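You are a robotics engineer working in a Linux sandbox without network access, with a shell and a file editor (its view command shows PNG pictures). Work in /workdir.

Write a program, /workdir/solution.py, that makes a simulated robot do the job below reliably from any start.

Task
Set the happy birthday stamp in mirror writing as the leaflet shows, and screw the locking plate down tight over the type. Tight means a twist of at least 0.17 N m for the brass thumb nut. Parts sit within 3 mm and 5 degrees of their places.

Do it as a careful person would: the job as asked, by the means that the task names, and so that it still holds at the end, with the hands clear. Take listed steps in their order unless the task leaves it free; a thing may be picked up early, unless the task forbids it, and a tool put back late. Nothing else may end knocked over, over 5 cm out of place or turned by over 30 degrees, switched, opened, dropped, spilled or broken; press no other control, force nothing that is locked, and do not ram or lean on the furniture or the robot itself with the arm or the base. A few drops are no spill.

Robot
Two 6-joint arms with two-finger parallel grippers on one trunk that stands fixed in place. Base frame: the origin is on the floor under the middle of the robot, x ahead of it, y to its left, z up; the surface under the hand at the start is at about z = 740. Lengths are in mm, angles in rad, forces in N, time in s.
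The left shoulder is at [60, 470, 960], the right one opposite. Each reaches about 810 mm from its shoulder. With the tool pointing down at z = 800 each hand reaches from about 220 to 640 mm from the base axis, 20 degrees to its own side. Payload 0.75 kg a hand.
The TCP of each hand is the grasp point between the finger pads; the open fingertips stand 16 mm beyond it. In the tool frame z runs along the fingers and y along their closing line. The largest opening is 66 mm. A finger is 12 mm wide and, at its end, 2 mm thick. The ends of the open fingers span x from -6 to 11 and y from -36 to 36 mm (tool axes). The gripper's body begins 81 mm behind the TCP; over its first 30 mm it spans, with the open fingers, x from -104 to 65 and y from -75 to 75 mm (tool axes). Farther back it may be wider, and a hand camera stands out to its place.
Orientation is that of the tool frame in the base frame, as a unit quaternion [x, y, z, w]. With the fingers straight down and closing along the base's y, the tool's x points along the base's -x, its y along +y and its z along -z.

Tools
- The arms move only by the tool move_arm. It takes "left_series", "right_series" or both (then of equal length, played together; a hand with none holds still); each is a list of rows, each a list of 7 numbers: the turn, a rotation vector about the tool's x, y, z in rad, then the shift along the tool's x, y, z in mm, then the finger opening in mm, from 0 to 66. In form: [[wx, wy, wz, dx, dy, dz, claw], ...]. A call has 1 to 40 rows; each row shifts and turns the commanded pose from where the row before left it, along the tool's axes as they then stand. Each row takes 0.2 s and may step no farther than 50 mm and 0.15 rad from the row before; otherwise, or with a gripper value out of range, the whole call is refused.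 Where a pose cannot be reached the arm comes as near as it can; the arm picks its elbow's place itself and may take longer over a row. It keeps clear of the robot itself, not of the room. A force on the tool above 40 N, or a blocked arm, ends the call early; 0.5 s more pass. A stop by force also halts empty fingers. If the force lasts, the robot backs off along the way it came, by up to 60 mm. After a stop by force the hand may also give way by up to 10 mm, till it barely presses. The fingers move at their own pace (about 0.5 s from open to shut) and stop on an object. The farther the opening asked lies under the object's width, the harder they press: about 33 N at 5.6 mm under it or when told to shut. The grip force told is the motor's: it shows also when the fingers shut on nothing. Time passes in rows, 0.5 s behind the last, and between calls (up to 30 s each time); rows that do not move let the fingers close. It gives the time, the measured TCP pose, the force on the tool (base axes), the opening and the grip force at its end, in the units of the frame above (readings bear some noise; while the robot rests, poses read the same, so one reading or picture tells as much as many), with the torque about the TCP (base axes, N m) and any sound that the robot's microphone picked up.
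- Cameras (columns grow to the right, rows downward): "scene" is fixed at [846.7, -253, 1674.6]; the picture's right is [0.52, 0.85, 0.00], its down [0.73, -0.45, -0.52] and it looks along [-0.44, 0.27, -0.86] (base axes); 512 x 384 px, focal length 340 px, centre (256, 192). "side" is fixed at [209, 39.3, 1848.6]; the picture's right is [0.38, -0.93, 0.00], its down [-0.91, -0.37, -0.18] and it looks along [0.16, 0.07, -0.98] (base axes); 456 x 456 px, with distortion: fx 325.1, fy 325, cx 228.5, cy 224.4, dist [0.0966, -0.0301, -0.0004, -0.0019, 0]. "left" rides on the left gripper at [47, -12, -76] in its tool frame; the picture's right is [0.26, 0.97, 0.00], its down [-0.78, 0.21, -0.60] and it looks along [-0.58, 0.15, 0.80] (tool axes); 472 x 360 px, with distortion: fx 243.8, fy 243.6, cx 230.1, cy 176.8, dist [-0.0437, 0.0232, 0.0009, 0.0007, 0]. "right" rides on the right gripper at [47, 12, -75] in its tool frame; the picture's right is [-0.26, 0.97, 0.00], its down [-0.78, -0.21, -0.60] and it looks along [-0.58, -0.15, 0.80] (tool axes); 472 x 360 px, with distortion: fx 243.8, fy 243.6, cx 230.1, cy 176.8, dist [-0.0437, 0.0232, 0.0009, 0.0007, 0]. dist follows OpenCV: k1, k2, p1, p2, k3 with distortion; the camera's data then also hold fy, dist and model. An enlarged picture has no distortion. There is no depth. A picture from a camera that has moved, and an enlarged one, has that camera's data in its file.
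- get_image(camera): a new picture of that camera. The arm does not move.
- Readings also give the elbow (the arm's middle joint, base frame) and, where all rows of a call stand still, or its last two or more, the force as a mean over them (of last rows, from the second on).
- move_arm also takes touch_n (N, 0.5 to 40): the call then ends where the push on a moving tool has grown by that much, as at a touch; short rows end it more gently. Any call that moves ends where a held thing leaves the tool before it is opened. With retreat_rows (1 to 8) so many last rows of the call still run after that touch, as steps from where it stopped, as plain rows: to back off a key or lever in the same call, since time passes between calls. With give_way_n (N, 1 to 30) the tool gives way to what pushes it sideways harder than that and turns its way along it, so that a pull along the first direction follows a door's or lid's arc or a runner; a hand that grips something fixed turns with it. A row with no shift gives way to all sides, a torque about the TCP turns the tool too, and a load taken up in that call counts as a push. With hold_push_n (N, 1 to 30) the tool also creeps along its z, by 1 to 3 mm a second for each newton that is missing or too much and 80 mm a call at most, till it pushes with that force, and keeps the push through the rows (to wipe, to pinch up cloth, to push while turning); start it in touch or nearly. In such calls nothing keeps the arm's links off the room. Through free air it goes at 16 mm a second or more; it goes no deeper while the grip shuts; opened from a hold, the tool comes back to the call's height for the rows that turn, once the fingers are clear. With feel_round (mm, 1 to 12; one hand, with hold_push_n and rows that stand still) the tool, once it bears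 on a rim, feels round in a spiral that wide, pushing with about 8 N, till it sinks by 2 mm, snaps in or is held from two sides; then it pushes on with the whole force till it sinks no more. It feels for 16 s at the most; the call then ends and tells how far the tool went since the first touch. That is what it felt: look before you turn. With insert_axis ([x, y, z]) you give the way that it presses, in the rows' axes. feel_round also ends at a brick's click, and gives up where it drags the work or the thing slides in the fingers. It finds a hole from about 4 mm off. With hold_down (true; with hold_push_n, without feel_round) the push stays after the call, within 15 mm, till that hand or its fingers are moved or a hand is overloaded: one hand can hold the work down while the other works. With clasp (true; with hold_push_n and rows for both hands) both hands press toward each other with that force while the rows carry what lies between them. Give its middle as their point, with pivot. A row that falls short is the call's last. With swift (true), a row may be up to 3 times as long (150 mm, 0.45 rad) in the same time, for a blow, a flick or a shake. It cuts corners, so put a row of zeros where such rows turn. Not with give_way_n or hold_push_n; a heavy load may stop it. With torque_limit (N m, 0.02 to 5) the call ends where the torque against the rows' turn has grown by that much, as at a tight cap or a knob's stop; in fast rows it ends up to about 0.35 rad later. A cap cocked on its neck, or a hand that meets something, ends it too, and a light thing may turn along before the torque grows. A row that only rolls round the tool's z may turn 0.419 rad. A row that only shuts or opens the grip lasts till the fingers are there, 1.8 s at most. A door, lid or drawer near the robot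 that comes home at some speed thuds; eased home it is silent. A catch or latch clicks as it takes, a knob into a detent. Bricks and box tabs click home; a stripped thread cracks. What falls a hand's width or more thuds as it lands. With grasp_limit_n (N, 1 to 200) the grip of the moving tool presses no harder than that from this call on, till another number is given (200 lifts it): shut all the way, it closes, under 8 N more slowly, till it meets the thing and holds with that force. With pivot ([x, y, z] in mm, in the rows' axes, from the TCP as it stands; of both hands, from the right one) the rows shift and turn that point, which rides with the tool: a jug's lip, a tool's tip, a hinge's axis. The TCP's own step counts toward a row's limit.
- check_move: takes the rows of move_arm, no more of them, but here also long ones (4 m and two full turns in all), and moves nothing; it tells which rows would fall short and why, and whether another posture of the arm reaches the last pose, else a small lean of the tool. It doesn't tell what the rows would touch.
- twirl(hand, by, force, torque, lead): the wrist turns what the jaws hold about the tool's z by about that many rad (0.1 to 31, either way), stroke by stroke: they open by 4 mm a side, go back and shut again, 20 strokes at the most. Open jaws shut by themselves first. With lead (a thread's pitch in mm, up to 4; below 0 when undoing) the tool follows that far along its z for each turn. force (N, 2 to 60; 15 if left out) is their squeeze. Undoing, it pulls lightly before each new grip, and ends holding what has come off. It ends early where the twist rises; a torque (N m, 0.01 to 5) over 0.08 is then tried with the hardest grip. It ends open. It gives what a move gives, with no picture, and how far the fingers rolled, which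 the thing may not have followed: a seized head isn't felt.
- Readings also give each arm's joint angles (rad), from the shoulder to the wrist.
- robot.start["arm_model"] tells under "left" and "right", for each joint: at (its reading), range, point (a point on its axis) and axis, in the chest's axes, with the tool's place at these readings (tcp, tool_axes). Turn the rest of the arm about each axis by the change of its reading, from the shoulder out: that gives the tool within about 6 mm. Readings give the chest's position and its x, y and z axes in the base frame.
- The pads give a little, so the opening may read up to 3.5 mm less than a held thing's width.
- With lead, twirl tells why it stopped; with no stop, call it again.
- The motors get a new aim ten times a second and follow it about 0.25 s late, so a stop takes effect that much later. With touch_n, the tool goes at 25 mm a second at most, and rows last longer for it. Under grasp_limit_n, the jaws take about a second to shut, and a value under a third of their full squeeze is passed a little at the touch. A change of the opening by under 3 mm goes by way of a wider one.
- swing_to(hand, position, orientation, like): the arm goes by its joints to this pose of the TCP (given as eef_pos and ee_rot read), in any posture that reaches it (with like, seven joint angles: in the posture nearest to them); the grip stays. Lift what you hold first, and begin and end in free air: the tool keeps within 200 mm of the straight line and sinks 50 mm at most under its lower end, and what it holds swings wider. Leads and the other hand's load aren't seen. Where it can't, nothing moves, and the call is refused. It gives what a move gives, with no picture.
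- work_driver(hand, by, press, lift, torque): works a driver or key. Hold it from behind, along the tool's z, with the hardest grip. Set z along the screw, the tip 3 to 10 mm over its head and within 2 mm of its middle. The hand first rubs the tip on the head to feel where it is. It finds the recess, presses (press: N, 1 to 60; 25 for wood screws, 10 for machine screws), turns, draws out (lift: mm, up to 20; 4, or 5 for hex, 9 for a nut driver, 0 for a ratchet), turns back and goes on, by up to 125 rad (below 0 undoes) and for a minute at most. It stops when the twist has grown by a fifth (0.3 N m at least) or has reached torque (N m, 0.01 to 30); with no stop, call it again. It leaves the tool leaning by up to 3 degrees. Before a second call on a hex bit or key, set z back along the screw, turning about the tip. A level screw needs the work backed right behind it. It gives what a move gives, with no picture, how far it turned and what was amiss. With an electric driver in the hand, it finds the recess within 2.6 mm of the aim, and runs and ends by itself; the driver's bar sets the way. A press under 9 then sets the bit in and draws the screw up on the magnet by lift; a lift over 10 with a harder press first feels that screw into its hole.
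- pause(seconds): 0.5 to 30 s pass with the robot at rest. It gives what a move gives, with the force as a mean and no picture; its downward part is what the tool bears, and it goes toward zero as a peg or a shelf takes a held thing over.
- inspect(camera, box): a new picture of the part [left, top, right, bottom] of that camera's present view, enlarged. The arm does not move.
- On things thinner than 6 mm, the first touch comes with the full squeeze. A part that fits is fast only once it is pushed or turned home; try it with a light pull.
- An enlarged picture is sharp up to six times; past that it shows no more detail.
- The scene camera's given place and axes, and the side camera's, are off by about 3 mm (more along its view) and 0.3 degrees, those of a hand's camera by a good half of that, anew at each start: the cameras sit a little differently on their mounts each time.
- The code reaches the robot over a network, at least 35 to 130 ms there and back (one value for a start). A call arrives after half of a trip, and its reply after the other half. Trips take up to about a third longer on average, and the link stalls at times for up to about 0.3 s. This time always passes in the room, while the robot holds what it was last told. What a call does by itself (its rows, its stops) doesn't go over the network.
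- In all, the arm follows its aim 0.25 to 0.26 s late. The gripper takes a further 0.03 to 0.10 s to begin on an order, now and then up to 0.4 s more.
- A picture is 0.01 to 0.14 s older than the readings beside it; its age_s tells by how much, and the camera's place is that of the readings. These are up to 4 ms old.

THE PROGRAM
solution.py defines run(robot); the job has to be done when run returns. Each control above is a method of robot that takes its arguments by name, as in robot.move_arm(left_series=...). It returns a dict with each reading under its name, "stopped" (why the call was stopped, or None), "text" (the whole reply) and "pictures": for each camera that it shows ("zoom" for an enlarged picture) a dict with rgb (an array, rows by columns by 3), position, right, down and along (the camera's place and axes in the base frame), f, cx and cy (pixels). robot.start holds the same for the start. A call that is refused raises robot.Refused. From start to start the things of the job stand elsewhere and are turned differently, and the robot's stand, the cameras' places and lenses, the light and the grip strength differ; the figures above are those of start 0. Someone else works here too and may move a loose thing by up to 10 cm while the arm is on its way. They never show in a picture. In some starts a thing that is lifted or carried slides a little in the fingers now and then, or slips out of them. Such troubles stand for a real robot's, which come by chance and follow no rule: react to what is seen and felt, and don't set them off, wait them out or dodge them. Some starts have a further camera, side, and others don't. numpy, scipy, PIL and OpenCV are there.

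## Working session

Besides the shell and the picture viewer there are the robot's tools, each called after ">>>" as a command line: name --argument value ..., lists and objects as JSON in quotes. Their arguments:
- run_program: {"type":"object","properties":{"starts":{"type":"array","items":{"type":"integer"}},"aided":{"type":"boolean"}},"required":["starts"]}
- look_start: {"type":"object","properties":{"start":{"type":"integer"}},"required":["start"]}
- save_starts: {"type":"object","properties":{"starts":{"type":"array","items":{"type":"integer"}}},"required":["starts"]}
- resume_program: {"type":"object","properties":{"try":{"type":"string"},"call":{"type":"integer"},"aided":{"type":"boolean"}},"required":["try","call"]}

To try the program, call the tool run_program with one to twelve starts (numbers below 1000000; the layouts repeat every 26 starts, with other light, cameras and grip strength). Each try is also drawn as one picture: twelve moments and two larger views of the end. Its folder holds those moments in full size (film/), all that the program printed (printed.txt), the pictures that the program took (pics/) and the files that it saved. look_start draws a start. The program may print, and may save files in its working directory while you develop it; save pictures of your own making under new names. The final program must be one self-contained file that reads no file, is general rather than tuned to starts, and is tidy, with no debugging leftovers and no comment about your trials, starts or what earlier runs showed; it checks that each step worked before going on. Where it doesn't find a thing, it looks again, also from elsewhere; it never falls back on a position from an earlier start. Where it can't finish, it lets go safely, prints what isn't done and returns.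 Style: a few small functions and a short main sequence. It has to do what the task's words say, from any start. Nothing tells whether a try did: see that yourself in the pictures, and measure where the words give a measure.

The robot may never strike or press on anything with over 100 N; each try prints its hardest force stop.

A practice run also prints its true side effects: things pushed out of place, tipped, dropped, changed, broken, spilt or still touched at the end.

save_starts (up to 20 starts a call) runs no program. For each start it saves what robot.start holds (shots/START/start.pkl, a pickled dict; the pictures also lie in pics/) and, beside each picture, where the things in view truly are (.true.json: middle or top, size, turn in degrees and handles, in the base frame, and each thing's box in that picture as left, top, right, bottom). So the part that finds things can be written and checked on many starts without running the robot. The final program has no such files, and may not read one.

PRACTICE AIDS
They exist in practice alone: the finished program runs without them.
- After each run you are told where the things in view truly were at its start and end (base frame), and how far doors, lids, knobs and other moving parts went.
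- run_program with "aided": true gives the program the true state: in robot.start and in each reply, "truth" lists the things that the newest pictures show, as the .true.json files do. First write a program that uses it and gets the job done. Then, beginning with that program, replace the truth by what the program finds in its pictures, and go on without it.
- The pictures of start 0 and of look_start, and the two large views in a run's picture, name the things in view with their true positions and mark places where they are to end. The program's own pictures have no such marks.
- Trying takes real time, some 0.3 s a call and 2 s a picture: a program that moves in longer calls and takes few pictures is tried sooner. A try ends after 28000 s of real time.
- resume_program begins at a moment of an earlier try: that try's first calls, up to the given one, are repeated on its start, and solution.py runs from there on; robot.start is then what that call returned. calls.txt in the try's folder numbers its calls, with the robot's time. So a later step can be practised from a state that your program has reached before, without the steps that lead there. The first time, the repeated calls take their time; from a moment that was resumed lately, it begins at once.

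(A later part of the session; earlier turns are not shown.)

```bash
cd /workdir && cat src/h_plan.py src/j_main.py dbg.py main.py
```

```text
# ---------------------------------------------------------------- grasps and plans

HOVER, PLATE_HOVER = 42, 64
FINGER_POINTS = np.array([(x, side, side * k, 16 - up, 2 + 0.29 * min(up, 64)) for up in np.r_[0:30:2.5, 30:96:8]
                          for x in np.linspace(-4 - 0.16 * up, 7.5 + 0.27 * up, 4) for side in (1, -1) for k in (0, 0.5, 1)])
BODY_POINTS = np.array([(x, y, z) for x in np.linspace(-104, 65, 14) for y in np.linspace(-75, 75, 13) for z in (-77, -125)
                        if z > -100 or abs(y) == 75 or x in (-104, 65)])


def opening(width, play):
    return np.minimum(width + 2 * np.minimum(play, width + 1), 66)


def hand_points(widths, play):
    """Points on the hand, for each width, while the fingers open from it by `play` a side."""
    x, side, share, z, thick = FINGER_POINTS.T
    y = side * (widths[:, None] / 2 - 0.6) + share * ((opening(widths, play) - widths)[:, None] / 2 + 0.3 + thick)
    fingers = np.stack(np.broadcast_arrays(x, y, z), -1)
    return np.concatenate([fingers, np.broadcast_to(BODY_POINTS, (len(widths), *BODY_POINTS.shape))], 1)


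class Grasps:
    """Ways to hold a thing: the tool's pose on it, its width there, a cost, and a further cost for fitting it so."""

    def __init__(self, entries):
        point, closing, approach, depth, along, self.widths, self.costs, self.final = map(np.array, zip(*entries))
        self.poses = np.array([frame(np.c_[np.cross(c, a), c, a], p) @ shift(-x, 0, d - 16)
                               for p, c, a, d, x in zip(point, closing, approach, depth, along)])


def leaning(closing, degrees):
    return rot(closing * rad(degrees)) @ -Z


def tip_depth(reach, degrees):
    """How far the tips go past a point if their lower corner is to be `reach` below it."""
    return (reach - 5.75 * abs(np.sin(rad(degrees)))) / np.cos(rad(degrees))


GRASPS = {
    TYPE: Grasps([(23 * Z, c, leaning(c, a), depth, 2.2 + x, 14 + abs(c[1]), (8 - depth) / 4 + abs(x) / 10,
                   (a / 20) ** 2 + max(0, a - 5) / 2 if c[1] and abs(a) <= 40 and depth > 4 else np.inf)
                  for c in (X, -X, Y, -Y) for a in range(-130, 131, 10) for depth in (8, 5, 2)
                  for x in ((0, -2, 2) if c[1] and abs(a) <= 30 else (0,))]
                 + [(16.6 * Z, c, rot(Z * rad(a)) @ X, depth, 2.2, 33.3, 4 - depth / 4, np.inf)
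                    for c in (Z, -Z) for a in range(0, 360, 15) for depth in (5, 2)]),
    NUT: Grasps([(5 * Z, c, leaning(c, a), tip_depth(3.6, a), 0.0, 25.2, 0, (a / 4) ** 2 if abs(a) <= 20 else np.inf)
                 for c in np.array(circle(1, 0, n=24)) for a in (0, 10, -10, 20, -20, 30, -30, 42, -42, 55, -55)]),
    PLATE: Grasps([((x, 0, 2), c, leaning(c, a), tip_depth(4.5, a), 1.7, 58, 0, (x / 6) ** 2)
                   for c in (Y, -Y) for a in range(-50, 51, 5) for x in range(-30, 31, 10)]
                  + [((x, y, 2), roll @ c, roll @ leaning(c, a), tip_depth(4.5, a), 1.7, 5.3, 2, np.inf)
                     for y in (27, -27) for roll in (rot(-X * np.sign(y) * rad(r)) for r in (12, 18, 24))
                     for c in (Y, -Y) for a in range(-30, 31, 10) for x in (0, 30, -30, 55, -55)])}


def backed(tool):
    """The pose from which a tool comes in along its fingers."""
    return tool @ shift(0, 0, HOVER / tool[2, 2])


def strain(bench, relief, tools, widths, play):
    """For each arm, the cost of bringing the hand to each of the poses and opening it there: reach, lean and clearance."""
    tilt, roll = np.arccos(np.clip(-tools[:, 2, 2], -1, 1)), np.arcsin(np.clip(tools[:, 2, 1], -1, 1))
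    room = np.array([np.minimum(*(arm.solutions(shift(0, 0, up) @ tools)[1] for up in (0, HOVER))) for arm in bench.arms])
    costs = np.where((room > 2) & (tilt < 1.1) & (abs(roll) < 0.45), np.maximum(25 - room, 0) ** 2 / 150, np.inf)
    k = np.flatnonzero(np.isfinite(costs).any(0))
    points = hand_points(widths[k], play) @ tools[k, :3, :3].transpose(0, 2, 1) + tools[k, None, :3, 3]
    hit, close, near = (relief.depth(points, margin) for margin in range(3))
    costs[:, k] += 30 * np.clip(hit, 0, 4) + 2 * np.clip(close + 1, 0, 1.5) + 0.4 * np.clip(near + 2.5, 0, 2.5)
    return costs + (tilt / 0.5) ** 2 + (roll / 0.15) ** 2


def rate(bench, relief, shape, pose, play, slack=0):
    """The cost of each grasp, for each arm, on a thing at a pose, and the tool's poses; `slack` turns these by some degrees."""
    grasps = GRASPS[shape]
    tools = pose @ grasps.poses
    tips, turn = tools[:, :3, 3] + 12 * tools[:, :3, 2], spin(Z * rad(slack))
    tools = turn @ tools
    tools[:, :3, 3] += tips - apply(turn, tips)
    return strain(bench, relief, tools, grasps.widths, play) + grasps.costs + (slack / 8) ** 2, tools


def standing(shape, turn, point):
    """A thing's pose with its middle over a point and its lowest corner at that point's height."""
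    return frame(turn, point - Z * ((shape.corners - shape.middle) @ turn[2]).min()) @ shift(*-shape.middle)


def free_spots(bench, relief):
    """Free places on the board: the best for both arms, and for each of them."""
    grid = apply(bench.board, [(x, y, 0) for x in range(-130, 131, 10) for y in range(-310, 311, 10)])
    ring = np.array(circle(14, 0) + circle(26, 10))
    grid = grid[relief.depth(grid[:, None] + ring * [0.3, 0.3, 0], 3) < 1]
    crowd = 25 * (relief.depth(grid[:, None] + ring * [1, 1, 0] + 12 * Z, 3) > 0)
    spans = np.array([norm(grid[:, :2] - arm.shoulder[:2], axis=1) for arm in bench.arms])
    spots = []
    for cost in (spans.max(0), spans.max(0), *np.maximum(spans, 440)):
        taken = sum(1000 * (norm(grid - spot, axis=1) < 45) for spot in spots)
        spots.append(grid[np.argmin(cost + crowd + taken + spans.max(0) / 20)])
    return spots


def plan(bench, thing, goals):
    """The next move that brings a thing toward one of the goals, or upright if there is none.

    Gives cost, arm, the tool's pose for taking it, the grasp's number, where to put it, and whether that is a goal.
    """
    relief, shape = bench.relief(thing), thing.shape
    lowest = min(thing.corners(), key=lambda corner: corner[2])
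    drop = bench.ground(lowest) - lowest[2] if shape is not PLATE else 0
    drop *= abs(drop) < 12
    ways = [rate(bench, relief, shape, shift(0, 0, drop) @ thing.pose, 10, slack) for slack in (0, 12, -12, 24, -24)[:1 if shape is PLATE else 5]]
    here = np.min([costs for costs, _ in ways], 0)
    stops = [(goal, rate(bench, relief, shape, goal, 5.5)[0] + GRASPS[shape].final, 0) for goal in goals]

    def cheapest(costs, stops):
        return min(((costs + there).min() + rest, i) for i, (_, there, rest) in enumerate(stops)) if stops else (0, 0)

    def waypoints():
        if shape is PLATE:
            poses = [bench.battens @ shift(x, y, 0) @ spin(Z * yaw) for x, y, yaw in
                     itertools.product((-15, 0, 15), (-17, 0, 17), (-0.33, -0.22, -0.11, 0, 0.11, 0.22, 0.33))]
            yield [pose for pose in poses if relief.depth(apply(pose, PLATE.points), 2) < 2], 13
            return
        for turn, enough in [(np.eye(3), 16), (level_turn(thing.pose[:3, :3]), 60)][:1 + (shape is TYPE)]:
            yield [standing(shape, rot(Z * yaw) @ turn, spot) for spot in free_spots(bench, relief)
                   for yaw in rad(np.arange(0, 360, 30 if shape is TYPE else 360))], enough

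    for poses, enough in waypoints():
        if stops and cheapest(here, stops)[0] < enough:
            break
        ratings = [rate(bench, relief, shape, pose, 8)[0] for pose in poses]
        stops += [(pose, costs, 8 + cheapest(costs, stops)[0]) for pose, costs in zip(poses, ratings)]
    cost, i = cheapest(here, stops)
    arm, k = np.unravel_index(np.argmin(here + stops[i][1]), here.shape)
    tools = min(ways, key=lambda way: way[0][arm, k])[1]
    return cost, bench.arms[arm], shift(0, 0, -drop) @ tools[k], k, stops[i][0], i < len(goals)


def level_turn(turn):
    """The way of lying flat that is nearest to a type's orientation."""
    return max((rot(rad(tilt)) for tilt in (90 * Y, -90 * Y, 98 * X, -98 * X)), key=lambda flat: flat[2] @ turn[2])


def resting_place(bench, wanted):
    """Where to set the load down as it really sits in the fingers: the pose to bring it to, and the one it will settle in."""
    arm, load = bench.load
    relief, shape, hinge = bench.relief(), load.shape, load.pose[1, :3]
    places = [(0, wanted[:3, :3], apply(wanted, shape.middle) * [1, 1, 0] + BOARD * Z)]
    turns = [(4, wanted[:3, :3])] + [(40, rot(rad(tilt))) for tilt in (90 * Y, -90 * Y, 98 * X, -98 * X) if shape is TYPE]
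    places += [(cost, rot(Z * yaw) @ turn, spot) for spot in free_spots(bench, relief) for cost, turn in turns
               for yaw in rad(np.arange(0, 360, 30))]
    costs, poses, settled = zip(*[(cost + abs(lean) / 2, standing(shape, turn @ rot(hinge * rad(lean)), spot), standing(shape, turn, spot))
                                  for cost, turn, spot in places for lean in (0, 7, -7, 14, -14)])
    costs += strain(bench, relief, np.array(poses) @ inv(load.pose), np.full(len(poses), arm.gap + 1), 8)[bench.arms.index(arm)]
    say("  rest", np.argmin(costs), costs.min())
    return poses[np.argmin(costs)], settled[np.argmin(costs)]


# ---------------------------------------------------------------- the job

def get_bearings(bench):
    """Finds holder, plate, board and leaflet, calibrates both arms, and looks over the table."""
    robot, middle = bench.robot, np.array([490.0, 20, BOARD])
    for arm in bench.arms:
        arm.resync()
        arm.follow([arm.solve(arm.home())], 66)
    close, wide = fixed_views(robot, middle, 480), fixed_views(robot, middle + 130 * X, 900)
    found = [best(anywhere(HOLDER, view, middle - 30 * X, np.arange(0, 360, 2.5), 160) for view in close),
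             best(anywhere(PLATE, view, middle + (95, 0, 8), np.arange(0, 180, 2.5), 160) for view in close),
             best(anywhere(WORK_BOARD, view, middle, np.arange(-12, 12.1), 140) for view in wide)]
    bench.board, bench.battens = level(found[2][1], BOARD), level(found[1][1], BOARD + 8)
    found.append(best(anywhere(LEAFLET, view, apply(bench.board, 200 * X), np.arange(-25, 25.1), 90, spin(-Y * rad(60))) for view in wide))
    bench.leaflet = found[3][1]
    for view in close + wide:
        note("fixed", view, [(s, f[1]) for s, f in zip((HOLDER, PLATE, WORK_BOARD, LEAFLET), found)])
    say("fixed", *[np.r_[f[0], f[1][:2, 3]] for f in found])
    bench.holder = calibrate(bench.arms, level(found[0][1], BOARD))
    bench.lost = bench.holder[:3, 3]
    error = shift(*(bench.holder - found[0][1])[:2, 3], 0)
    bench.board, bench.battens, bench.leaflet = error @ bench.board, error @ bench.battens, error @ bench.leaflet
    bench.things.append(Thing(PLATE, bench.battens, "plate"))
    say("cal", deg(bench.holder), STATE["resid"].std(0), len(STATE["resid"]))
    for point in bench.tiles():
        bench.visit(point)
    say("survey", len(bench.things), *[f"{t.name}{t.middle().round().astype(int).tolist()}" for t in bench.things])


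def find(bench, name, goal):
    """The loose part of that name, else a type that is still unread; but first whatever lies on the holder or is missing."""
    def candidates():
        return ([t for t in bench.things if t.shape is not PLATE and bench.ground(t.middle()) > BOARD]
                or [t for t in bench.things if t.name == name] or [t for t in bench.things if t.name is None and name in STROKES])

    if name == "plate" and not any(thing.shape is PLATE for thing in bench.things):
        bench.things.append(Thing(PLATE, bench.locate(PLATE, shift(*bench.lost), name), name))
    bench.look_round(lambda: bench.count() >= bench.known and candidates())
    bench.known = bench.count()
    if not candidates():
        raise GaveUp(f"no {name} is to be seen")
    shoulder = min((arm.shoulder for arm in bench.arms), key=lambda shoulder: norm(shoulder - goal))
    return min(candidates(), key=lambda thing: norm(thing.middle() - shoulder))


def fetch(bench, name, goals):
    """Gets a part into a hand that can bring it to one of the goals (in the holder's frame). Gives that goal."""
    for _ in range(14):
        thing = find(bench, name, apply(bench.holder, goals[0][:3, 3]))
        bench.lost = thing.middle()
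        move = pick(bench, thing, [bench.holder @ goal for goal in goals if thing.name == name])
        if move and move[1]:
            return inv(bench.holder) @ move[0]
        if move:
            put_down(bench, move[0])
    raise GaveUp(f"the {name} could not be taken")


def set_aside(bench):
    """Lifts the load off the holder and puts it down on a free place."""
    arm, load = bench.load
    arm.line(shift(0, 0, HOVER) @ arm.pose)
    yaw = heading(arm.pose @ load.pose)
    if load.shape is PLATE:
        put_down(bench, bench.battens @ spin(Z * np.pi * (np.cos(yaw - heading(bench.battens)) < 0)))
    else:
        put_down(bench, standing(load.shape, rot(Z * yaw), free_spots(bench, bench.relief())[0]))


def sits(bench, view, part):
    """Whether a picture shows a part in its place in the holder."""
    place = bench.holder @ part.pose
    score, seen = refit(part.shape, view, place, 3, (3, 3, 3, 0.03, 0.03, 0.03))
    sure, name, turned = read_glyph(view, seen) if part.shape is TYPE else (0, None, seen)
    offset = untwist(inv(place) @ (turned if sure > 0.62 else seen))
    say("SET", part.name, score, deg(inv(place) @ seen), sure, name)
    clear = name == part.name if sure > 0.62 else score > (0.5 if part.shape is PLATE else 0.35)
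    return clear and norm(offset[:3]) < 3.3 and norm(offset[3:]) < 0.08


def is_seated(bench, arm, part):
    """Checks that a part which the hand has just let go of is in its place; looks from farther off if in doubt."""
    point = apply(bench.holder, part.middle())
    view = arm.look(point, 1.2)
    view.blocks = [(bench.holder @ part.pose, part.shape.boxes)]
    track_holder(bench, view, point)
    view.blocks = [(bench.holder, bench.stamp.boxes)]
    note("set", view, [(part.shape, bench.holder @ part.pose)])
    return sits(bench, view, part) or sits(bench, view_holder(bench, part.pose[0, 3]), part)


def mount(bench, name, goals, lower, seat):
    """Brings a part over one of its goals and `lower`s it there; it is to end at the height `seat`."""
    for _ in range(5):
        goal = fetch(bench, name, goals)
        arm, load = bench.load
        if lower(bench, goal):
            part, bench.load = Thing(load.shape, shift(*goal[:2, 3], seat), name), None
            let_go(arm, 5.5)
            if is_seated(bench, arm, part):
                return bench.place(bench.placed + [part])
        elif bench.load:
            set_aside(bench)
        if load.shape is TYPE and bench.ground(bench.lost) > BOARD:
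            proofread(bench)
    raise GaveUp(f"the {name} would not go into its place")


def turned(pose, count):
    return [pose @ spin(Z * 2 * np.pi * k / count) for k in range(count)]


def proofread(bench):
    """Strikes off the types that do not stand in their pockets. True if there are none."""
    doubtful = [part for part in bench.placed if part.shape is TYPE]
    for slant, x in itertools.product((0, 20), (-36, 36)):
        near = [part for part in doubtful if abs(part.pose[0, 3] - x) < 40]
        if near:
            view = view_holder(bench, x, slant)
            doubtful = [part for part in doubtful if part not in near or not sits(bench, view, part)]
    bench.place([part for part in bench.placed if part not in doubtful])
    bench.lost = apply(bench.holder, doubtful[0].middle()) if doubtful else bench.lost
    return not doubtful


def set_types(bench):
    """Fills the pockets in the leaflet's order, each step from the middle outward, until all types stand right."""
    for _ in range(4):
        pockets = iter(POCKETS)
        for step in LEAFLET_STEPS:
            for name, pocket in sorted(zip(step, pockets), key=lambda pair: abs(pair[1][0])):
                if not any(norm(part.pose[:2, 3] - pocket) < 1 for part in bench.placed):
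                    checkpoint(bench)
                    mount(bench, name, turned(shift(*pocket, FLOOR), 2 if name in SYMMETRIC else 1), insert, FLOOR)
        if proofread(bench):
            return
    raise GaveUp("not all types stand in their pockets")


def studs(bench):
    """Each arm with the stud on its side."""
    return list(zip(bench.arms, sorted(STUDS, key=lambda x: apply(bench.holder, x * X)[1])))


def draw_near(bench):
    """Slides each end of the holder toward the robot until the hand on that side can stand upright over its stud."""
    for arm, x in studs(bench) * 3:
        span = (apply(bench.holder, x * X) - arm.shoulder)[:2]
        if norm(span) > 586:
            bench.park(arm)
            grip_stud(bench, arm, x, False)
            arm.line(shift(np.sqrt(578 ** 2 - span[1] ** 2) - span[0], 0, 0) @ arm.pose, pace=8)
            pivot = bench.holder @ shift(-x, 0, 0)
            stud = apply(inv(pivot) @ arm.pose, 12 * Z)
            bench.holder = pivot @ spin(Z * np.arctan(stud[1] / stud[0])) @ shift(x, 0, 0)
            let_go(arm, 15)
            stud = apply(bench.holder, x * X)
            if not track_holder(bench, arm.look(stud, 1.1), stud, True, 6):
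                relocate(bench)


def has_nut(bench, x):
    view = view_holder(bench, x)
    view.blocks, stud = [], bench.holder @ shift(x, 0, NUT_SEAT + 5)
    score, nut = refit(NUT, view, stud, 5, (3, 3, 5, 0.02, 0.02, 0.01))
    say("has nut", score, deg(inv(stud) @ nut))
    return score > 0.35 and norm((nut - stud)[:2, 3]) < 5


def screw_on(bench, x):
    """Gets a nut onto the stud at `x` and runs it down to the plate."""
    for attempt in range(6):
        draw_near(bench)
        checkpoint(bench)
        if attempt and has_nut(bench, x):
            arm = next(arm for arm, stud in studs(bench) if stud == x)
            bench.park(arm)
            grip_stud(bench, arm, x, True)
        elif start_nut(bench, fetch(bench, "nut", turned(shift(x, 0, STUD_TOP), 12))):
            arm, bench.load = bench.load[0], None
        else:
            if bench.load:
                set_aside(bench)
            continue
        done = run_down(bench, arm, x)
        let_go(arm, 5.5)
        if done:
            return bench.place(bench.placed + [Thing(NUT, shift(x, 0, NUT_SEAT), "nut")])
    raise GaveUp("a nut would not go onto its stud")


def lock(bench):
    """Lays the plate over the type, runs both nuts down, and tightens each while the other hand holds the other."""
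    draw_near(bench)
    checkpoint(bench)
    mount(bench, "plate", turned(shift(0, 0, PLATE_SEAT + 2), 2), lay_plate, PLATE_SEAT)
    for x in STUDS:
        screw_on(bench, x)
    draw_near(bench)
    checkpoint(bench)
    for arm, x in studs(bench):
        grip_stud(bench, arm, x, True)
    tight = [tighten(arm) for arm in bench.arms * 2][2:]
    for arm in bench.arms:
        arm.grip(42)
    for arm in bench.arms:
        arm.line(backed(arm.pose))
    if not all(tight):
        raise GaveUp("a nut is not tight")


def withdraw(bench):
    """Puts down what is held, opens the hands and takes them away from the work."""
    with contextlib.suppress(GaveUp):
        if bench.load:
            set_aside(bench)
    for arm in bench.arms:
        if not arm.parked:
            let_go(arm, 6)
    bench.park()


import pickle, time
np.set_printoptions(precision=2,suppress=True,linewidth=200)
def draw(view,items,s=1):
    im=cv2.resize((255*(view.rgb[...,::-1]/255.)**.75*(.6+.4*view.open[...,None])).astype("u1"),None,fx=s,fy=s,interpolation=cv2.INTER_CUBIC)
    for (shape,pose),col in zip(items,[(0,255,0),(255,0,255),(255,255,0)]*20):
        if pose is None: continue
        for u in shape.seen(view,pose)[1]:
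            if abs(u).max()<3000: cv2.circle(im,tuple(int(x) for x in np.round(((u+.5)*s-.5)*8)),7,col,-1,cv2.LINE_AA,3)
    return im
def deg(M):
    x=untwist(M); return np.r_[x[:3],np.degrees(x[3:])]
def lite(v): return dict(jpg=cv2.imencode('.jpg',v.rgb,[cv2.IMWRITE_JPEG_QUALITY,97])[1],f=v.focal,cx=v.centre[0],cy=v.centre[1],pose=v.pose,png=cv2.imencode('.png',v.open)[1],blocks=list(v.blocks))
def full(d):
    if 'jpg' in d: d=dict(d,rgb=cv2.imdecode(d['jpg'],1),open=cv2.imdecode(d['png'],0))
    v=View(d,d['pose']); v.open=d['open'].copy(); v.blocks=list(d.get('blocks',[])); return v
LOG=[]; STATE={}; TEXT=[]
SHAPES=dict(TYPE=TYPE,NUT=NUT,HOLDER=HOLDER,PLATE=PLATE,WORK_BOARD=WORK_BOARD,LEAFLET=LEAFLET); SNAME={v:k for k,v in SHAPES.items()}
def note(tag,view,items,*more):
    LOG.append((tag,lite(view),[(SNAME.get(s) or (s.points.astype('f4'),s.ways.astype('f2'),s.signed,s.boxes),p) for s,p in items],*more))
def say(*a):
    TEXT.append(f"[{len(LOG)} t{STATE.get('t',0):.0f} c{STATE.get('n',0)}] "+" ".join(f"{x:.2f}" if isinstance(x,(float,np.floating)) else str(x) for x in a))
class Spy:
    def __init__(s,r): s.r=r; s.start=r.start; s.Refused=r.Refused
    def __getattr__(s,n):
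        def f(**k):
            STATE['n']=STATE.get('n',0)+1; x=getattr(s.r,n)(**k); STATE['t']=x.get('t',STATE.get('t',0)); STATE['last']=x
            odd=[l for l in x['text'].split('\n') if l.split(':')[0] not in x and 'icture' not in l and 'pics' not in l]
            if odd: say('TEXT',n,' | '.join(odd)[:400])
            return x
        return f
POINTS={}
def checkpoint(b):
    th=lambda T:[dict(vars(t),shape=SNAME[t.shape]) for t in T]
    d=dict(vars(b),robot=None,stamp=None,arms=[dict(vars(a),robot=None,lens=dict(a.lens,rgb=a.lens['rgb'].shape)) for a in b.arms],things=th(b.things),placed=th(b.placed),load=b.load and (b.arms.index(b.load[0]),th(b.load[1:])))
    POINTS[STATE['n']]=pickle.dumps(d); say("CHECKPOINT",STATE['n'])
def thaw(blob,robot,n):
    d=pickle.loads(blob); STATE['n']=n
    def obj(c,x): o=c.__new__(c); vars(o).update(x); return o
    th=lambda T:[obj(Thing,dict(t,shape=SHAPES[t['shape']])) for t in T]
    b=obj(Bench,dict(d,robot=robot,things=th(d['things']),placed=th(d['placed']),arms=[obj(Arm,dict(a,robot=robot,lens=dict(a['lens'],rgb=np.zeros(a['lens']['rgb'],'u1')))) for a in d['arms']]))
    b.stamp=stamp_with([p for p in b.placed if p.shape is not NUT]); b.lost=d.get("lost",b.holder[:3,3]); b.known=d.get("known",0)
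    if b.load: b.load=(b.arms[b.load[0]],th(b.load[1])[0])
    return b
def dev(f):
    def run(robot):
        import traceback
        try: f(Spy(robot))
        except Exception: TEXT.append(traceback.format_exc()); print(TEXT[-1][-260:])
        open('log.txt','w').write("\n".join(TEXT)+"\n"); pickle.dump(LOG,open('data.pkl','wb')); pickle.dump(POINTS,open('points.pkl','wb')); print("cpu",round(time.process_time()),"t",STATE.get('t'))
    return run
def shp(n):
    if isinstance(n,str): return SHAPES[n]
    o=Shape.__new__(Shape); o.outline=np.zeros(0,int); o.points,o.ways,o.signed,o.boxes=n[0].astype(float),n[1].astype(float),n[2],n[3]; o.corners=np.concatenate([corners_of(b) for b in o.boxes]); o.middle=(o.corners.min(0)+o.corners.max(0))/2; return o
@dev
def run(robot):
    bench=thaw(RESUME[0],robot,RESUME[1]) if RESUME else Bench(robot)
    try:
        if not RESUME: get_bearings(bench)
        set_types(bench)
        lock(bench)
        bench.park(); print("DONE")
    except GaveUp as why:
        say("GAVEUP",why); print("GAVEUP",why); withdraw(bench)
```

```bash
cd /workdir && cat src/i_skills.py
```

```text
# ---------------------------------------------------------------- taking and putting

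def refit(shape, view, pose, reach, spread):
    """A thing up to `reach` mm from where it is expected: how well it is seen, and its pose."""
    scale = view.focal / norm(pose[:3, 3] - view.pose[:3, 3])
    found = [fit(shape, view, start, spread) for start in [pose] + search(shape, view, [pose], 4 * round(reach * scale / 4), 4, 1)]
    return best(found if shape is PLATE else [(support(shape, view, pose), pose) for _, pose in found])


def settle(arm, pose, claw=None):
    """Moves the tool straight to a pose and takes out what is left sideways with the wrist."""
    for _ in range(2):
        arm.line(pose, claw)
        tip = apply(arm.pose, 12 * Z)
        miss = apply(pose, 12 * Z) - tip
        say("  settle", miss)
        if abs(miss[2]) < 2:
            break
    if norm(miss[:2]) > 1.3:
        arm.play([arm.aim + arm.trim(tip, miss)])


def check_load(bench, view, loose=False):
    """Measures how the load sits in the fingers, more freely if it may sit `loose`; False if it is gone."""
    arm, load = bench.load
    if arm.gap < 8:
        say("  GONE", arm.gap)
        bench.load, bench.lost = None, (bench.lost + arm.pose[:3, 3]) * [0.5, 0.5, 0] + BOARD * Z
        return False
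    bench.lost = arm.pose[:3, 3]
    pose, axes, pivot = arm.pose @ load.pose, arm.pose[:3, :3], arm.pose @ shift(2, 0, 12)
    if load.shape is TYPE:
        view.hide(apply(pose, corners_of([(-9, -8, 8), (9, 8, 34)])), False)

    def rated(score, seen):
        sure, name, _ = read_glyph(view, seen, [load.name]) if load.name in STROKES else (0, None, None)
        return score * (min(1, sure / 0.62) if name else 1), seen

    spread = (2, 1, 2, 0.012, 0.015, 0.012) if loose else (0.4, 0.3, 0.4, 0.006, 0.012, 0.006)
    score, seen = rated(*fit(load.shape, view, pose, spread, axes=axes))
    if score < 0.45 or loose:
        poses = [pivot @ spin(Y * a) @ inv(pivot) @ pose for a in rad(np.arange(-24, 25, 4) if score < 0.45 else [0])]
        poses = search(load.shape, view, poses, 32, 4, 4)
        other = best(rated(*fit(load.shape, view, p, (3, 3, 3, 0.012, 0.04, 0.012), axes=axes)) for p in poses)
        if other[0] > max(score + 0.1 * (not loose), 0.5) and abs((other[1] - pose)[:3, 3] @ axes[:, 1]) < 3:
            score, seen = other
    say("  held", score, deg(inv(pose) @ seen), arm.gap)
    if score > 0.4:
        load.pose = inv(arm.pose) @ seen
    return True


def look_again(bench, arm, thing, pose):
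    """Checks from close by that a thing is at a pose, and enters it as it is seen. False if it is not there."""
    view = bench.look_at(arm, apply(pose, thing.shape.middle), 1 if thing.shape is PLATE else 1.5)
    score, seen = refit(thing.shape, view, pose, 12, (8, 8, 6, 0.04, 0.04, 0.1))
    note("hover", view, [(thing.shape, seen)], score)
    say("  hover", score, deg(inv(pose) @ seen))
    bench.things = [other for other in bench.things if other is not thing]
    there = score > 0.35 or thing.shape is TYPE and score > 0.15 and read_glyph(view, seen)[0] > 0.62
    if there:
        thing.score = 0
        bench.update(thing, view, score, seen)
    elif thing.shape is PLATE:
        thing.pose = bench.locate(PLATE, pose, "plate")
    else:
        bench.observe(view)
        return False
    bench.things.append(thing)
    return there


def pick(bench, thing, goals):
    """Takes a thing. Gives where it is to go and whether that is one of the goals, or None if it is not in the hand."""
    for _ in range(4):
        cost, arm, tool, k, destination, final = plan(bench, thing, goals)
        say("plan", thing.name, thing.middle().round(), arm.name, cost, final, "tilt", np.degrees(np.arccos(-tool[2, 2])), k)
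        if not np.isfinite(cost):
            bench.things.remove(thing)
            return None
        bench.travel(arm, backed(tool), 66)
        before, name = thing.pose, thing.name
        if not look_again(bench, arm, thing, before) or thing.name != name:
            return None
        change = untwist(inv(before) @ thing.pose)
        tool = thing.pose @ inv(before) @ tool
        if norm(change[:3]) < 10 and norm(change[3:]) < 0.12 and arm.solve(tool, 0) is not None:
            break
    grasps, lying = GRASPS[thing.shape], thing.pose
    width, grasp = grasps.widths[k], grasps.poses[k]
    if thing.shape is PLATE:
        settle(arm, shift(0, 0, 10) @ tool)
    settle(arm, tool, opening(width, 9.5))
    arm.grip(0)
    if abs(arm.gap + 1 - width) > 2.5:
        say("  missed", arm.gap)
        arm.grip(opening(width, 9.5))
        arm.line(backed(arm.pose))
        bench.things.remove(thing)
        return None
    held, grip = inv(arm.pose) @ lying, apply(grasp, (2, 0, 10))
    turn = rot(np.cross(held[:3, :3] @ grasp[:3, 1], Y)) @ held[:3, :3]
    thing.pose, bench.load = frame(turn, apply(held, grip) * [1, 0, 1]) @ shift(*-grip), (arm, thing)
    if thing.shape is not PLATE or final:
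        arm.line(shift(0, 0, PLATE_HOVER if thing.shape is PLATE else HOVER) @ arm.pose)
        view = bench.look_at(arm, apply(arm.pose, 16 * Z), 1 if thing.shape is PLATE else 2)
        kept = check_load(bench, view, True)
        note("lifted", view, [(thing.shape, arm.pose @ thing.pose)])
        if not kept:
            thing.pose = lying
            return None
    bench.things.remove(thing)
    return destination, final


def let_go(arm, play):
    """Opens the fingers by `play` a side and draws the hand back."""
    arm.grip(min(66, arm.gap + 2 * play + 1.2))
    arm.line(backed(arm.pose))


def put_down(bench, pose):
    """Sets the load down, or slides the plate on its battens, and looks how it lies."""
    arm, load = bench.load
    pose, settled = (pose, pose) if load.shape is PLATE else resting_place(bench, pose)
    if load.shape is not PLATE or norm((arm.pose @ load.pose - pose)[:3, 3]) > 60:
        bench.travel(arm, shift(0, 0, HOVER) @ pose @ inv(load.pose))
        if not check_load(bench, bench.look_at(arm, apply(arm.pose, 16 * Z), 2)):
            return
        if load.shape is not PLATE:
            pose, settled = resting_place(bench, settled)
            if norm((arm.pose @ load.pose - pose)[:2, 3]) > 20:
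                bench.travel(arm, shift(0, 0, HOVER) @ pose @ inv(load.pose))
    arm.line(shift(0, 0, 1.5 if load.shape is PLATE else -3) @ pose @ inv(load.pose), pace=12)
    say("  put", deg(inv(pose) @ arm.pose @ load.pose))
    load.pose, bench.load, bench.lost = settled, None, settled[:3, 3]
    let_go(arm, 8)
    arm.grip(66)
    look_again(bench, arm, load, settled)


# ---------------------------------------------------------------- fitting parts to the holder

def track_holder(bench, view, point, anew=False, turn=1.5):
    """Measures the holder, which may have shifted, or turned about a point by some degrees. False if it is not seen.

    `anew` means that it has been out of sight, so that it may be far off.
    """
    stamp, old, lift = bench.stamp, bench.holder, 1.5 if anew else 0.7
    poses = [shift(*point) @ spin(Z * angle) @ shift(*-point) @ old for angle in rad(np.arange(-turn, turn + 0.1, 1.5))]
    poses = [old] + glide(stamp, view, poses, 8, 8, 1, 4) + (glide(stamp, view, [old], 105, 12, 1.5, 3) if anew else [])
    found = [fit(stamp, view, pose, (2, 2, lift, 0.008, 0.008, 0.02), (4, 3, 2, 2)) for pose in poses]

    def moved(pose):
        return apply(pose @ inv(old), point) - point

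    score, holder = max(found, key=lambda f: evidence(stamp, view, f[1]) - min(0.6 * norm(moved(f[1])), 8) - (moved(f[1])[2] / lift) ** 2)
    say("  holder", score, deg(inv(old) @ holder))
    if score < 0.35 or norm(moved(holder)) > 11:
        return False
    bench.holder = level(holder, holder[2, 3])
    return True


def relocate(bench):
    bench.holder = level(bench.locate(bench.stamp, bench.holder, "holder"), BOARD)


def view_holder(bench, x, slant=0):
    """Measures the holder afresh in a picture from above of the place `x` along it, and gives that picture."""
    for _ in range(3):
        point = apply(bench.holder, (x, 0, 30))
        view = bench.view_from_above(point, 190, 1.5, heading(bench.holder) % np.pi - np.pi / 2, slant)
        if view:
            view.blocks = []
            seen = track_holder(bench, view, point, True, 6)
            view.blocks = [(bench.holder, bench.stamp.boxes)]
            note("above", view, [(bench.stamp, bench.holder)])
            if seen:
                return view
        relocate(bench)
    raise GaveUp("the holder is not to be seen")


def sight(bench, goal, zoom, anew=False):
    """Takes a picture and gives the load's pose relative to its goal, or None if the load or the holder is gone."""
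    arm, load = bench.load
    view = bench.look_at(arm, apply(arm.pose, 30 * Z), zoom)
    if not check_load(bench, view, anew):
        return None
    pose, view.blocks = arm.pose @ load.pose, []
    view.cover(load.shape, pose, 0.8)
    seen = track_holder(bench, view, pose[:3, 3], anew)
    say("   load", deg(inv(bench.holder @ goal) @ pose))
    note("sight", view, [(load.shape, pose), (bench.stamp, bench.holder)], 0, arm.name, arm.joints, arm.aim, goal)
    return untwist(inv(bench.holder @ goal) @ pose) if seen else None


def over(bench, goal, height, aside=0):
    """The tool's pose that holds the load above its goal."""
    return bench.holder @ shift(aside, 0, height) @ goal @ inv(bench.load[1].pose)


def arrive(bench, goal, height, zoom, aside=0):
    """Brings the load above its goal and gives its offset from it; looks for the holder if that has been moved."""
    arm = bench.load[0]
    for _ in range(3):
        bench.travel(arm, over(bench, goal, height, aside))
        offset = sight(bench, goal, zoom, True)
        if offset is not None or not bench.load:
            return offset
        relocate(bench)
    return None


def press_in(bench, goal, offset, entry, depth, radius, sway=0.0):
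    """Lowers the load, now at `offset` from its goal, to the height `entry` and works it `depth` down from there."""
    arm, load = bench.load
    foot = (arm.pose @ load.pose)[:3, 3]
    arm.wiggle_down(foot, apply(bench.holder @ goal, entry * Z) - foot, -offset[5] * (load.shape is not NUT), depth, radius, sway)


def insert(bench, goal):
    """Lowers the held type into its pocket, steering by the hand's camera. True if it is in."""
    arm, entry, pressed, inside = bench.load[0], RIM - FLOOR, 0, 0
    aside = 3 * np.sign([goal[0, 3] - t.pose[0, 3] for t in bench.placed if norm(t.pose[:3, 3] - goal[:3, 3]) < 20]).sum()
    offset = arrive(bench, goal, HOVER + 2, 1.2, aside)
    for _ in range(12):
        if offset is None:
            return False
        if offset[2] < 3.5 and norm(offset[:2]) < 2.2:
            if offset[2] < 1.8 or inside:
                return True
            press_in(bench, goal, offset, offset[2], 4, 1.2)
            inside += 1
        elif offset[2] > entry + 7 or norm(offset[:2]) > 4.5 or pressed % 2:
            if offset[2] < entry + 3:
                arm.line(over(bench, goal, entry + 14, aside / 2))
            arm.line(over(bench, goal, entry + 3.5, aside / 3))
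            pressed += pressed % 2
        else:
            press_in(bench, goal, offset, entry, 5, 2.4 + 0.2 * pressed, 0.004 * pressed)
            pressed += 1
        offset = sight(bench, goal, 1.6)
    return False


def line_up(bench, goal, height):
    """Steers the load by the wrist till the shoulder alone would sink it to `height` over its goal. Gives its offset."""
    arm, load = bench.load
    for k in range(8):
        offset = sight(bench, goal, 1.1)
        if offset is None:
            return None
        foot = (arm.pose @ load.pose)[:3, 3]
        miss = apply(bench.holder @ goal, height * Z) - foot
        change = arm.trim(foot, miss, -offset[5], -miss[2]) * [0, 0, 0, 1, 1, 1]
        step = arm.rates(foot) @ change
        say("  line", step[:3] @ bench.holder[:3, :3], step[5] * 1000)
        if (abs(np.r_[step[:3] @ bench.holder[:3, :2], step[5]]) < np.array([0.9, 0.5, 0.006]) * (1 + k / 6)).all():
            break
        arm.nudge(change)
    return offset


def lay_plate(bench, goal):
    """Lowers the held plate over the types and studs. True if it is down."""
    arm, load = bench.load
    offset = arrive(bench, goal, PLATE_HOVER, 1.1)
    for _ in range(4):
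        if offset is None:
            return False
        foot = (arm.pose @ load.pose)[:3, 3]
        lowering = np.eye(6)[1] / -arm.rates(foot)[2, 1]
        arm.follow([arm.solutions(over(bench, goal, 19)[None])[0][0] - 14 * lowering], pace=15)
        arm.nudge(np.zeros(6))
        offset = line_up(bench, goal, 19)
        if offset is None:
            return False
        arm.nudge(lowering * (offset[2] - 13), 8)
        for k in range(6):
            offset = sight(bench, goal, 1.1)
            if offset is None or offset[2] < 3:
                return offset is not None
            if offset[2] < 14.5:
                press_in(bench, goal, offset, offset[2] - 2, offset[2] - 1, 1.5, 0.01)
            elif k < 2:
                arm.wiggle_down((arm.pose @ load.pose)[:3, 3], 0 * X, 0, 2, 1.2 + 0.6 * k, 0.006)
            else:
                break
        arm.line(shift(0, 0, 45 - offset[2]) @ arm.pose)
        offset = sight(bench, goal, 1.1, True)
    return False


def start_nut(bench, goal):
    """Puts the held nut on a stud. True if it has slipped over the stud's end."""
    arm, pressed = bench.load[0], 0
    offset = arrive(bench, goal, 25, 1.3)
    for _ in range(12):
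        if offset is None:
            return False
        if offset[2] < -3.5 and norm(offset[:2]) < 8:
            return True
        if offset[2] > 7 or norm(offset[:2]) > 4 or pressed % 2:
            if offset[2] < 3:
                arm.line(shift(0, 0, 14) @ arm.pose)
            arm.line(over(bench, goal, 4))
            pressed += pressed % 2
        else:
            press_in(bench, goal, offset, 0, 5, 1.8 + 0.2 * pressed)
            pressed += 1
        offset = sight(bench, goal, 1.3)
    return False


# ---------------------------------------------------------------- screwing

def see_nut(bench, arm, x, height):
    """Looks at the nut on the stud at `x`, expected at a height. Gives its pose, or None if it is not there."""
    stud = bench.holder @ shift(x, 0, height)
    view = arm.look(stud[:3, 3], 1.2)
    score, nut = refit(NUT, view, stud, 9, (3, 3, 3, 0.02, 0.02, 0.01))
    view.cover(NUT, nut, 1)
    tracked = track_holder(bench, view, stud[:3, 3], turn=9)
    note("nut", view, [(NUT, nut), (bench.stamp, bench.holder)], score)
    say("  nut", score, deg(inv(bench.holder) @ nut), deg(inv(arm.pose) @ nut)[:3])
    if score < 0.3 or tracked and norm((nut - bench.holder @ shift(x, 0, 0))[:2, 3]) > 7:
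        return None
    return nut


def centre_on_nut(bench, arm, x, height):
    """Brings the open fingers round the nut, just clear of the plate. Gives the nut's height, or None if it is not seen."""
    for _ in range(4):
        nut = see_nut(bench, arm, x, height)
        if nut is not None:
            height, tip = np.clip((inv(bench.holder) @ nut)[2, 3], NUT_SEAT, STUD_TOP), apply(arm.pose, 12 * Z)
            miss = apply(nut, 6.5 * Z) - tip
            if norm(miss[:2]) < 4 and -3 < miss[2] < 1.8:
                arm.nudge(arm.trim(tip, miss * (norm(miss[:2]) > 1.2), 0, -miss[2] * (miss[2] < -1.5)))
                return height
        point = apply(bench.holder, (x, 0, height + 6.5)) if nut is None else tip + miss
        tool = frame(rot(np.cross(arm.pose[:3, 2], -Z)) @ arm.pose[:3, :3], point) @ shift(0, 0, -12)
        arm.line(shift(0, 0, 18) @ arm.pose, 46)
        arm.line(shift(0, 0, 18) @ tool)
        if nut is not None:
            settle(arm, tool, 40)
    return None


def run_down(bench, arm, x):
    """Spins the nut down its stud, nearly a turn at a stroke, until it meets the plate. False if there is no nut."""
    height, met = STUD_TOP - 7, 0
    arm.roll(2.75, 0.4, 0, torque_limit=0.08)
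    for _ in range(20):
        arm.roll(-2.75, 0.4, 40)
        height = centre_on_nut(bench, arm, x, height)
        if height is None:
            return False
        stopped = arm.roll(2.75, 0.4 if height > NUT_SEAT + 3 else 0.145, 0, torque_limit=0.07)["stopped"]
        met = met + 1 if stopped else 0
        say("  stroke", arm.rolled(), arm.gap, arm.torque)
        if met and height < NUT_SEAT + 1.5 * met:
            return True
    raise GaveUp("a nut does not run down its stud")


def grip_stud(bench, arm, x, upright):
    """Takes hold of a stud or the nut on it; if `upright`, with the tool vertical and its slim side toward the other stud."""
    pose, grasps = shift(x, 0, NUT_SEAT + (0.8 if upright else 3)), GRASPS[NUT]
    for _ in range(3):
        costs, tools = rate(bench, bench.relief(), NUT, bench.holder @ pose, 8)
        costs = costs[bench.arms.index(arm)] + (10 * grasps.final + 100 * np.sign(x) * grasps.poses[:, 0, 0] if upright else 0)
        k = np.argmin(costs)
        if not np.isfinite(costs[k]):
            raise GaveUp("a stud is out of reach")
        bench.fly(arm, backed(tools[k]), 66)
        if track_holder(bench, arm.look(apply(bench.holder, pose[:3, 3]), 1.1), tools[k][:3, 3], True, 6):
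            settle(arm, bench.holder @ pose @ grasps.poses[k], 42)
            arm.grip(0)
            say("  stud", arm.name, arm.gap, arm.rolled(), k)
            if arm.gap > (20 if upright else 3):
                return
            let_go(arm, 20)
        elif not any(other.gap < 30 for other in bench.arms):
            relocate(bench)
    raise GaveUp("a stud could not be gripped")


def tighten(arm):
    """Turns the gripped nut in small steps until the wrist feels enough twist. True if it is tight."""
    middle, twists = np.clip(arm.rolled(), -2.6, 2.6), [0, 0, 0, 0]
    for _ in range(120):
        if arm.rolled() > middle + 0.33:
            arm.roll(middle - 0.35, 0.4, 36)
            arm.grip(0)
        arm.roll(arm.rolled() + (0.05 if max(twists[-2:]) > 0.11 else 0.12), 0.06, 0)
        twists.append(arm.torque)
        if min(twists[-2:]) > FIRM or min(twists[-4:]) > LEAST:
            say("  twists", np.array(twists))
            arm.roll(middle, 0.4, 36)
            arm.grip(0)
            return True
    say("  twists", np.array(twists))
    return False
```

```bash
cd /workdir && cat lg.sh ck.py ed.py; ls; for s in 1 15; do echo == $s; grep -n "plan plate" runs/031_start$s/log.txt 2>/dev/null | head -3; done; ls -d */ | head -30
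```

```text
#!/bin/sh
# compact log: lg.sh 029_start0
grep -v "settle\|CHECK" runs/$1/log.txt | sed -E 's/ +/ /g; s/np.float32//; s/(\.[0-9])[0-9]+/\1/g; s/\[ /[/g' | awk '
{ i=index($0,"] "); head=substr($0,1,i); rest=substr($0,i+2);
  if (rest ~ /^held/) { split(rest,a," "); pend=" held " a[2]; if (a[2]<0.5 || rest ~ /\[[^]]*[ \[]-?[2-9][0-9]*\.[0-9]/) pend=" " rest; if (ph!="") print ph; ph=head pend; next }
  if (rest ~ /^holder/) { split(rest,a," "); p=" h " a[2]; if (a[2]<0.4 || rest ~ /\[-?[3-9]\.|\[[^ ]* -?[3-9]\.|\[-?[1-9][0-9]\.|\[[^ ]* -?[1-9][0-9]\./) p=" " rest; if (ph=="") ph=head; ph=ph p; next }
  if (ph!="" && (rest ~ /^load/ || rest ~ /^nut/)) { print ph " " rest; ph=""; next }
  if (ph!="") { print ph; ph="" }
  print }' | cut -c1-170
from solution import *
import glob
class R:
    class Refused(Exception): pass
def load(run,n=-1):
    P=pickle.load(open(f'runs/{run}/points.pkl','rb')); k=sorted(P)[n] if n<0 else n
    return thaw(P[k],R(),k)
def log(run): return pickle.load(open(f'runs/{run}/data.pkl','rb'))
def sub(p,a,b,n=1):
    p='/workdir/src/'+p; s=open(p).read(); assert a in s,(p,a); open(p,'w').write(s.replace(a,b) if n==0 else s.replace(a,b,n))
def cut(p,a,b,new):
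    p='/workdir/src/'+p; s=open(p).read(); i=s.index(a); j=s.index(b,i) if b else len(s); open(p,'w').write(s[:i]+new+s[j:])
an1.py
an10.py
an11.py
an12.py
an13.py
an14.py
an15.py
an16.py
an17.py
an18.py
an19.py
an2.py
an20.py
an21.py
an22.py
an23.py
an24.py
an25.py
an26.py
an27.py
an28.py
an29.py
an3.py
an30.py
an31.py
an32.py
an33.py
an34.py
an35.py
an36.py
an37.py
an4.py
an40.py
an41.py
an5.py
an6.py
an7.py
an8.py
an9.py
bposes.pkl
cal.pkl
ck.py
data.pkl
dbg.py
dev.py
e1.py
e2.py
e3.py
e4.py
ed.py
faces.pkl
lg.sh
lib
lint.py
log.txt
main.py
main_std.py
mk.sh
mock.py
mont.py
o1.txt
o2.txt
off.py
pics
plantest.py
plates.pkl
points.pkl
res18_1.pkl
res18_26.pkl
res18_29.pkl
res18_36.pkl
res18_38.pkl
res18_41.pkl
res18_42.pkl
runs
sh.py
shots
solution.py
src
src_bak030
start0
v
== 1
394:[173 t891 c485] plan plate [644.  33. 759.] left 35.77 False tilt 32.10 327
400:[175 t917 c497] plan plate [624.  46. 759.] left 13.28 True tilt 45.84 158
== 15
380:[171 t918 c477] plan plate [587. -12. 759.] right 24.48 False tilt 23.20 358
386:[173 t944 c489] plan plate [573. -28. 759.] right 6.94 True tilt 40.15 276
lib/
pics/
runs/
shots/
src/
src_bak030/
start0/
v/
```

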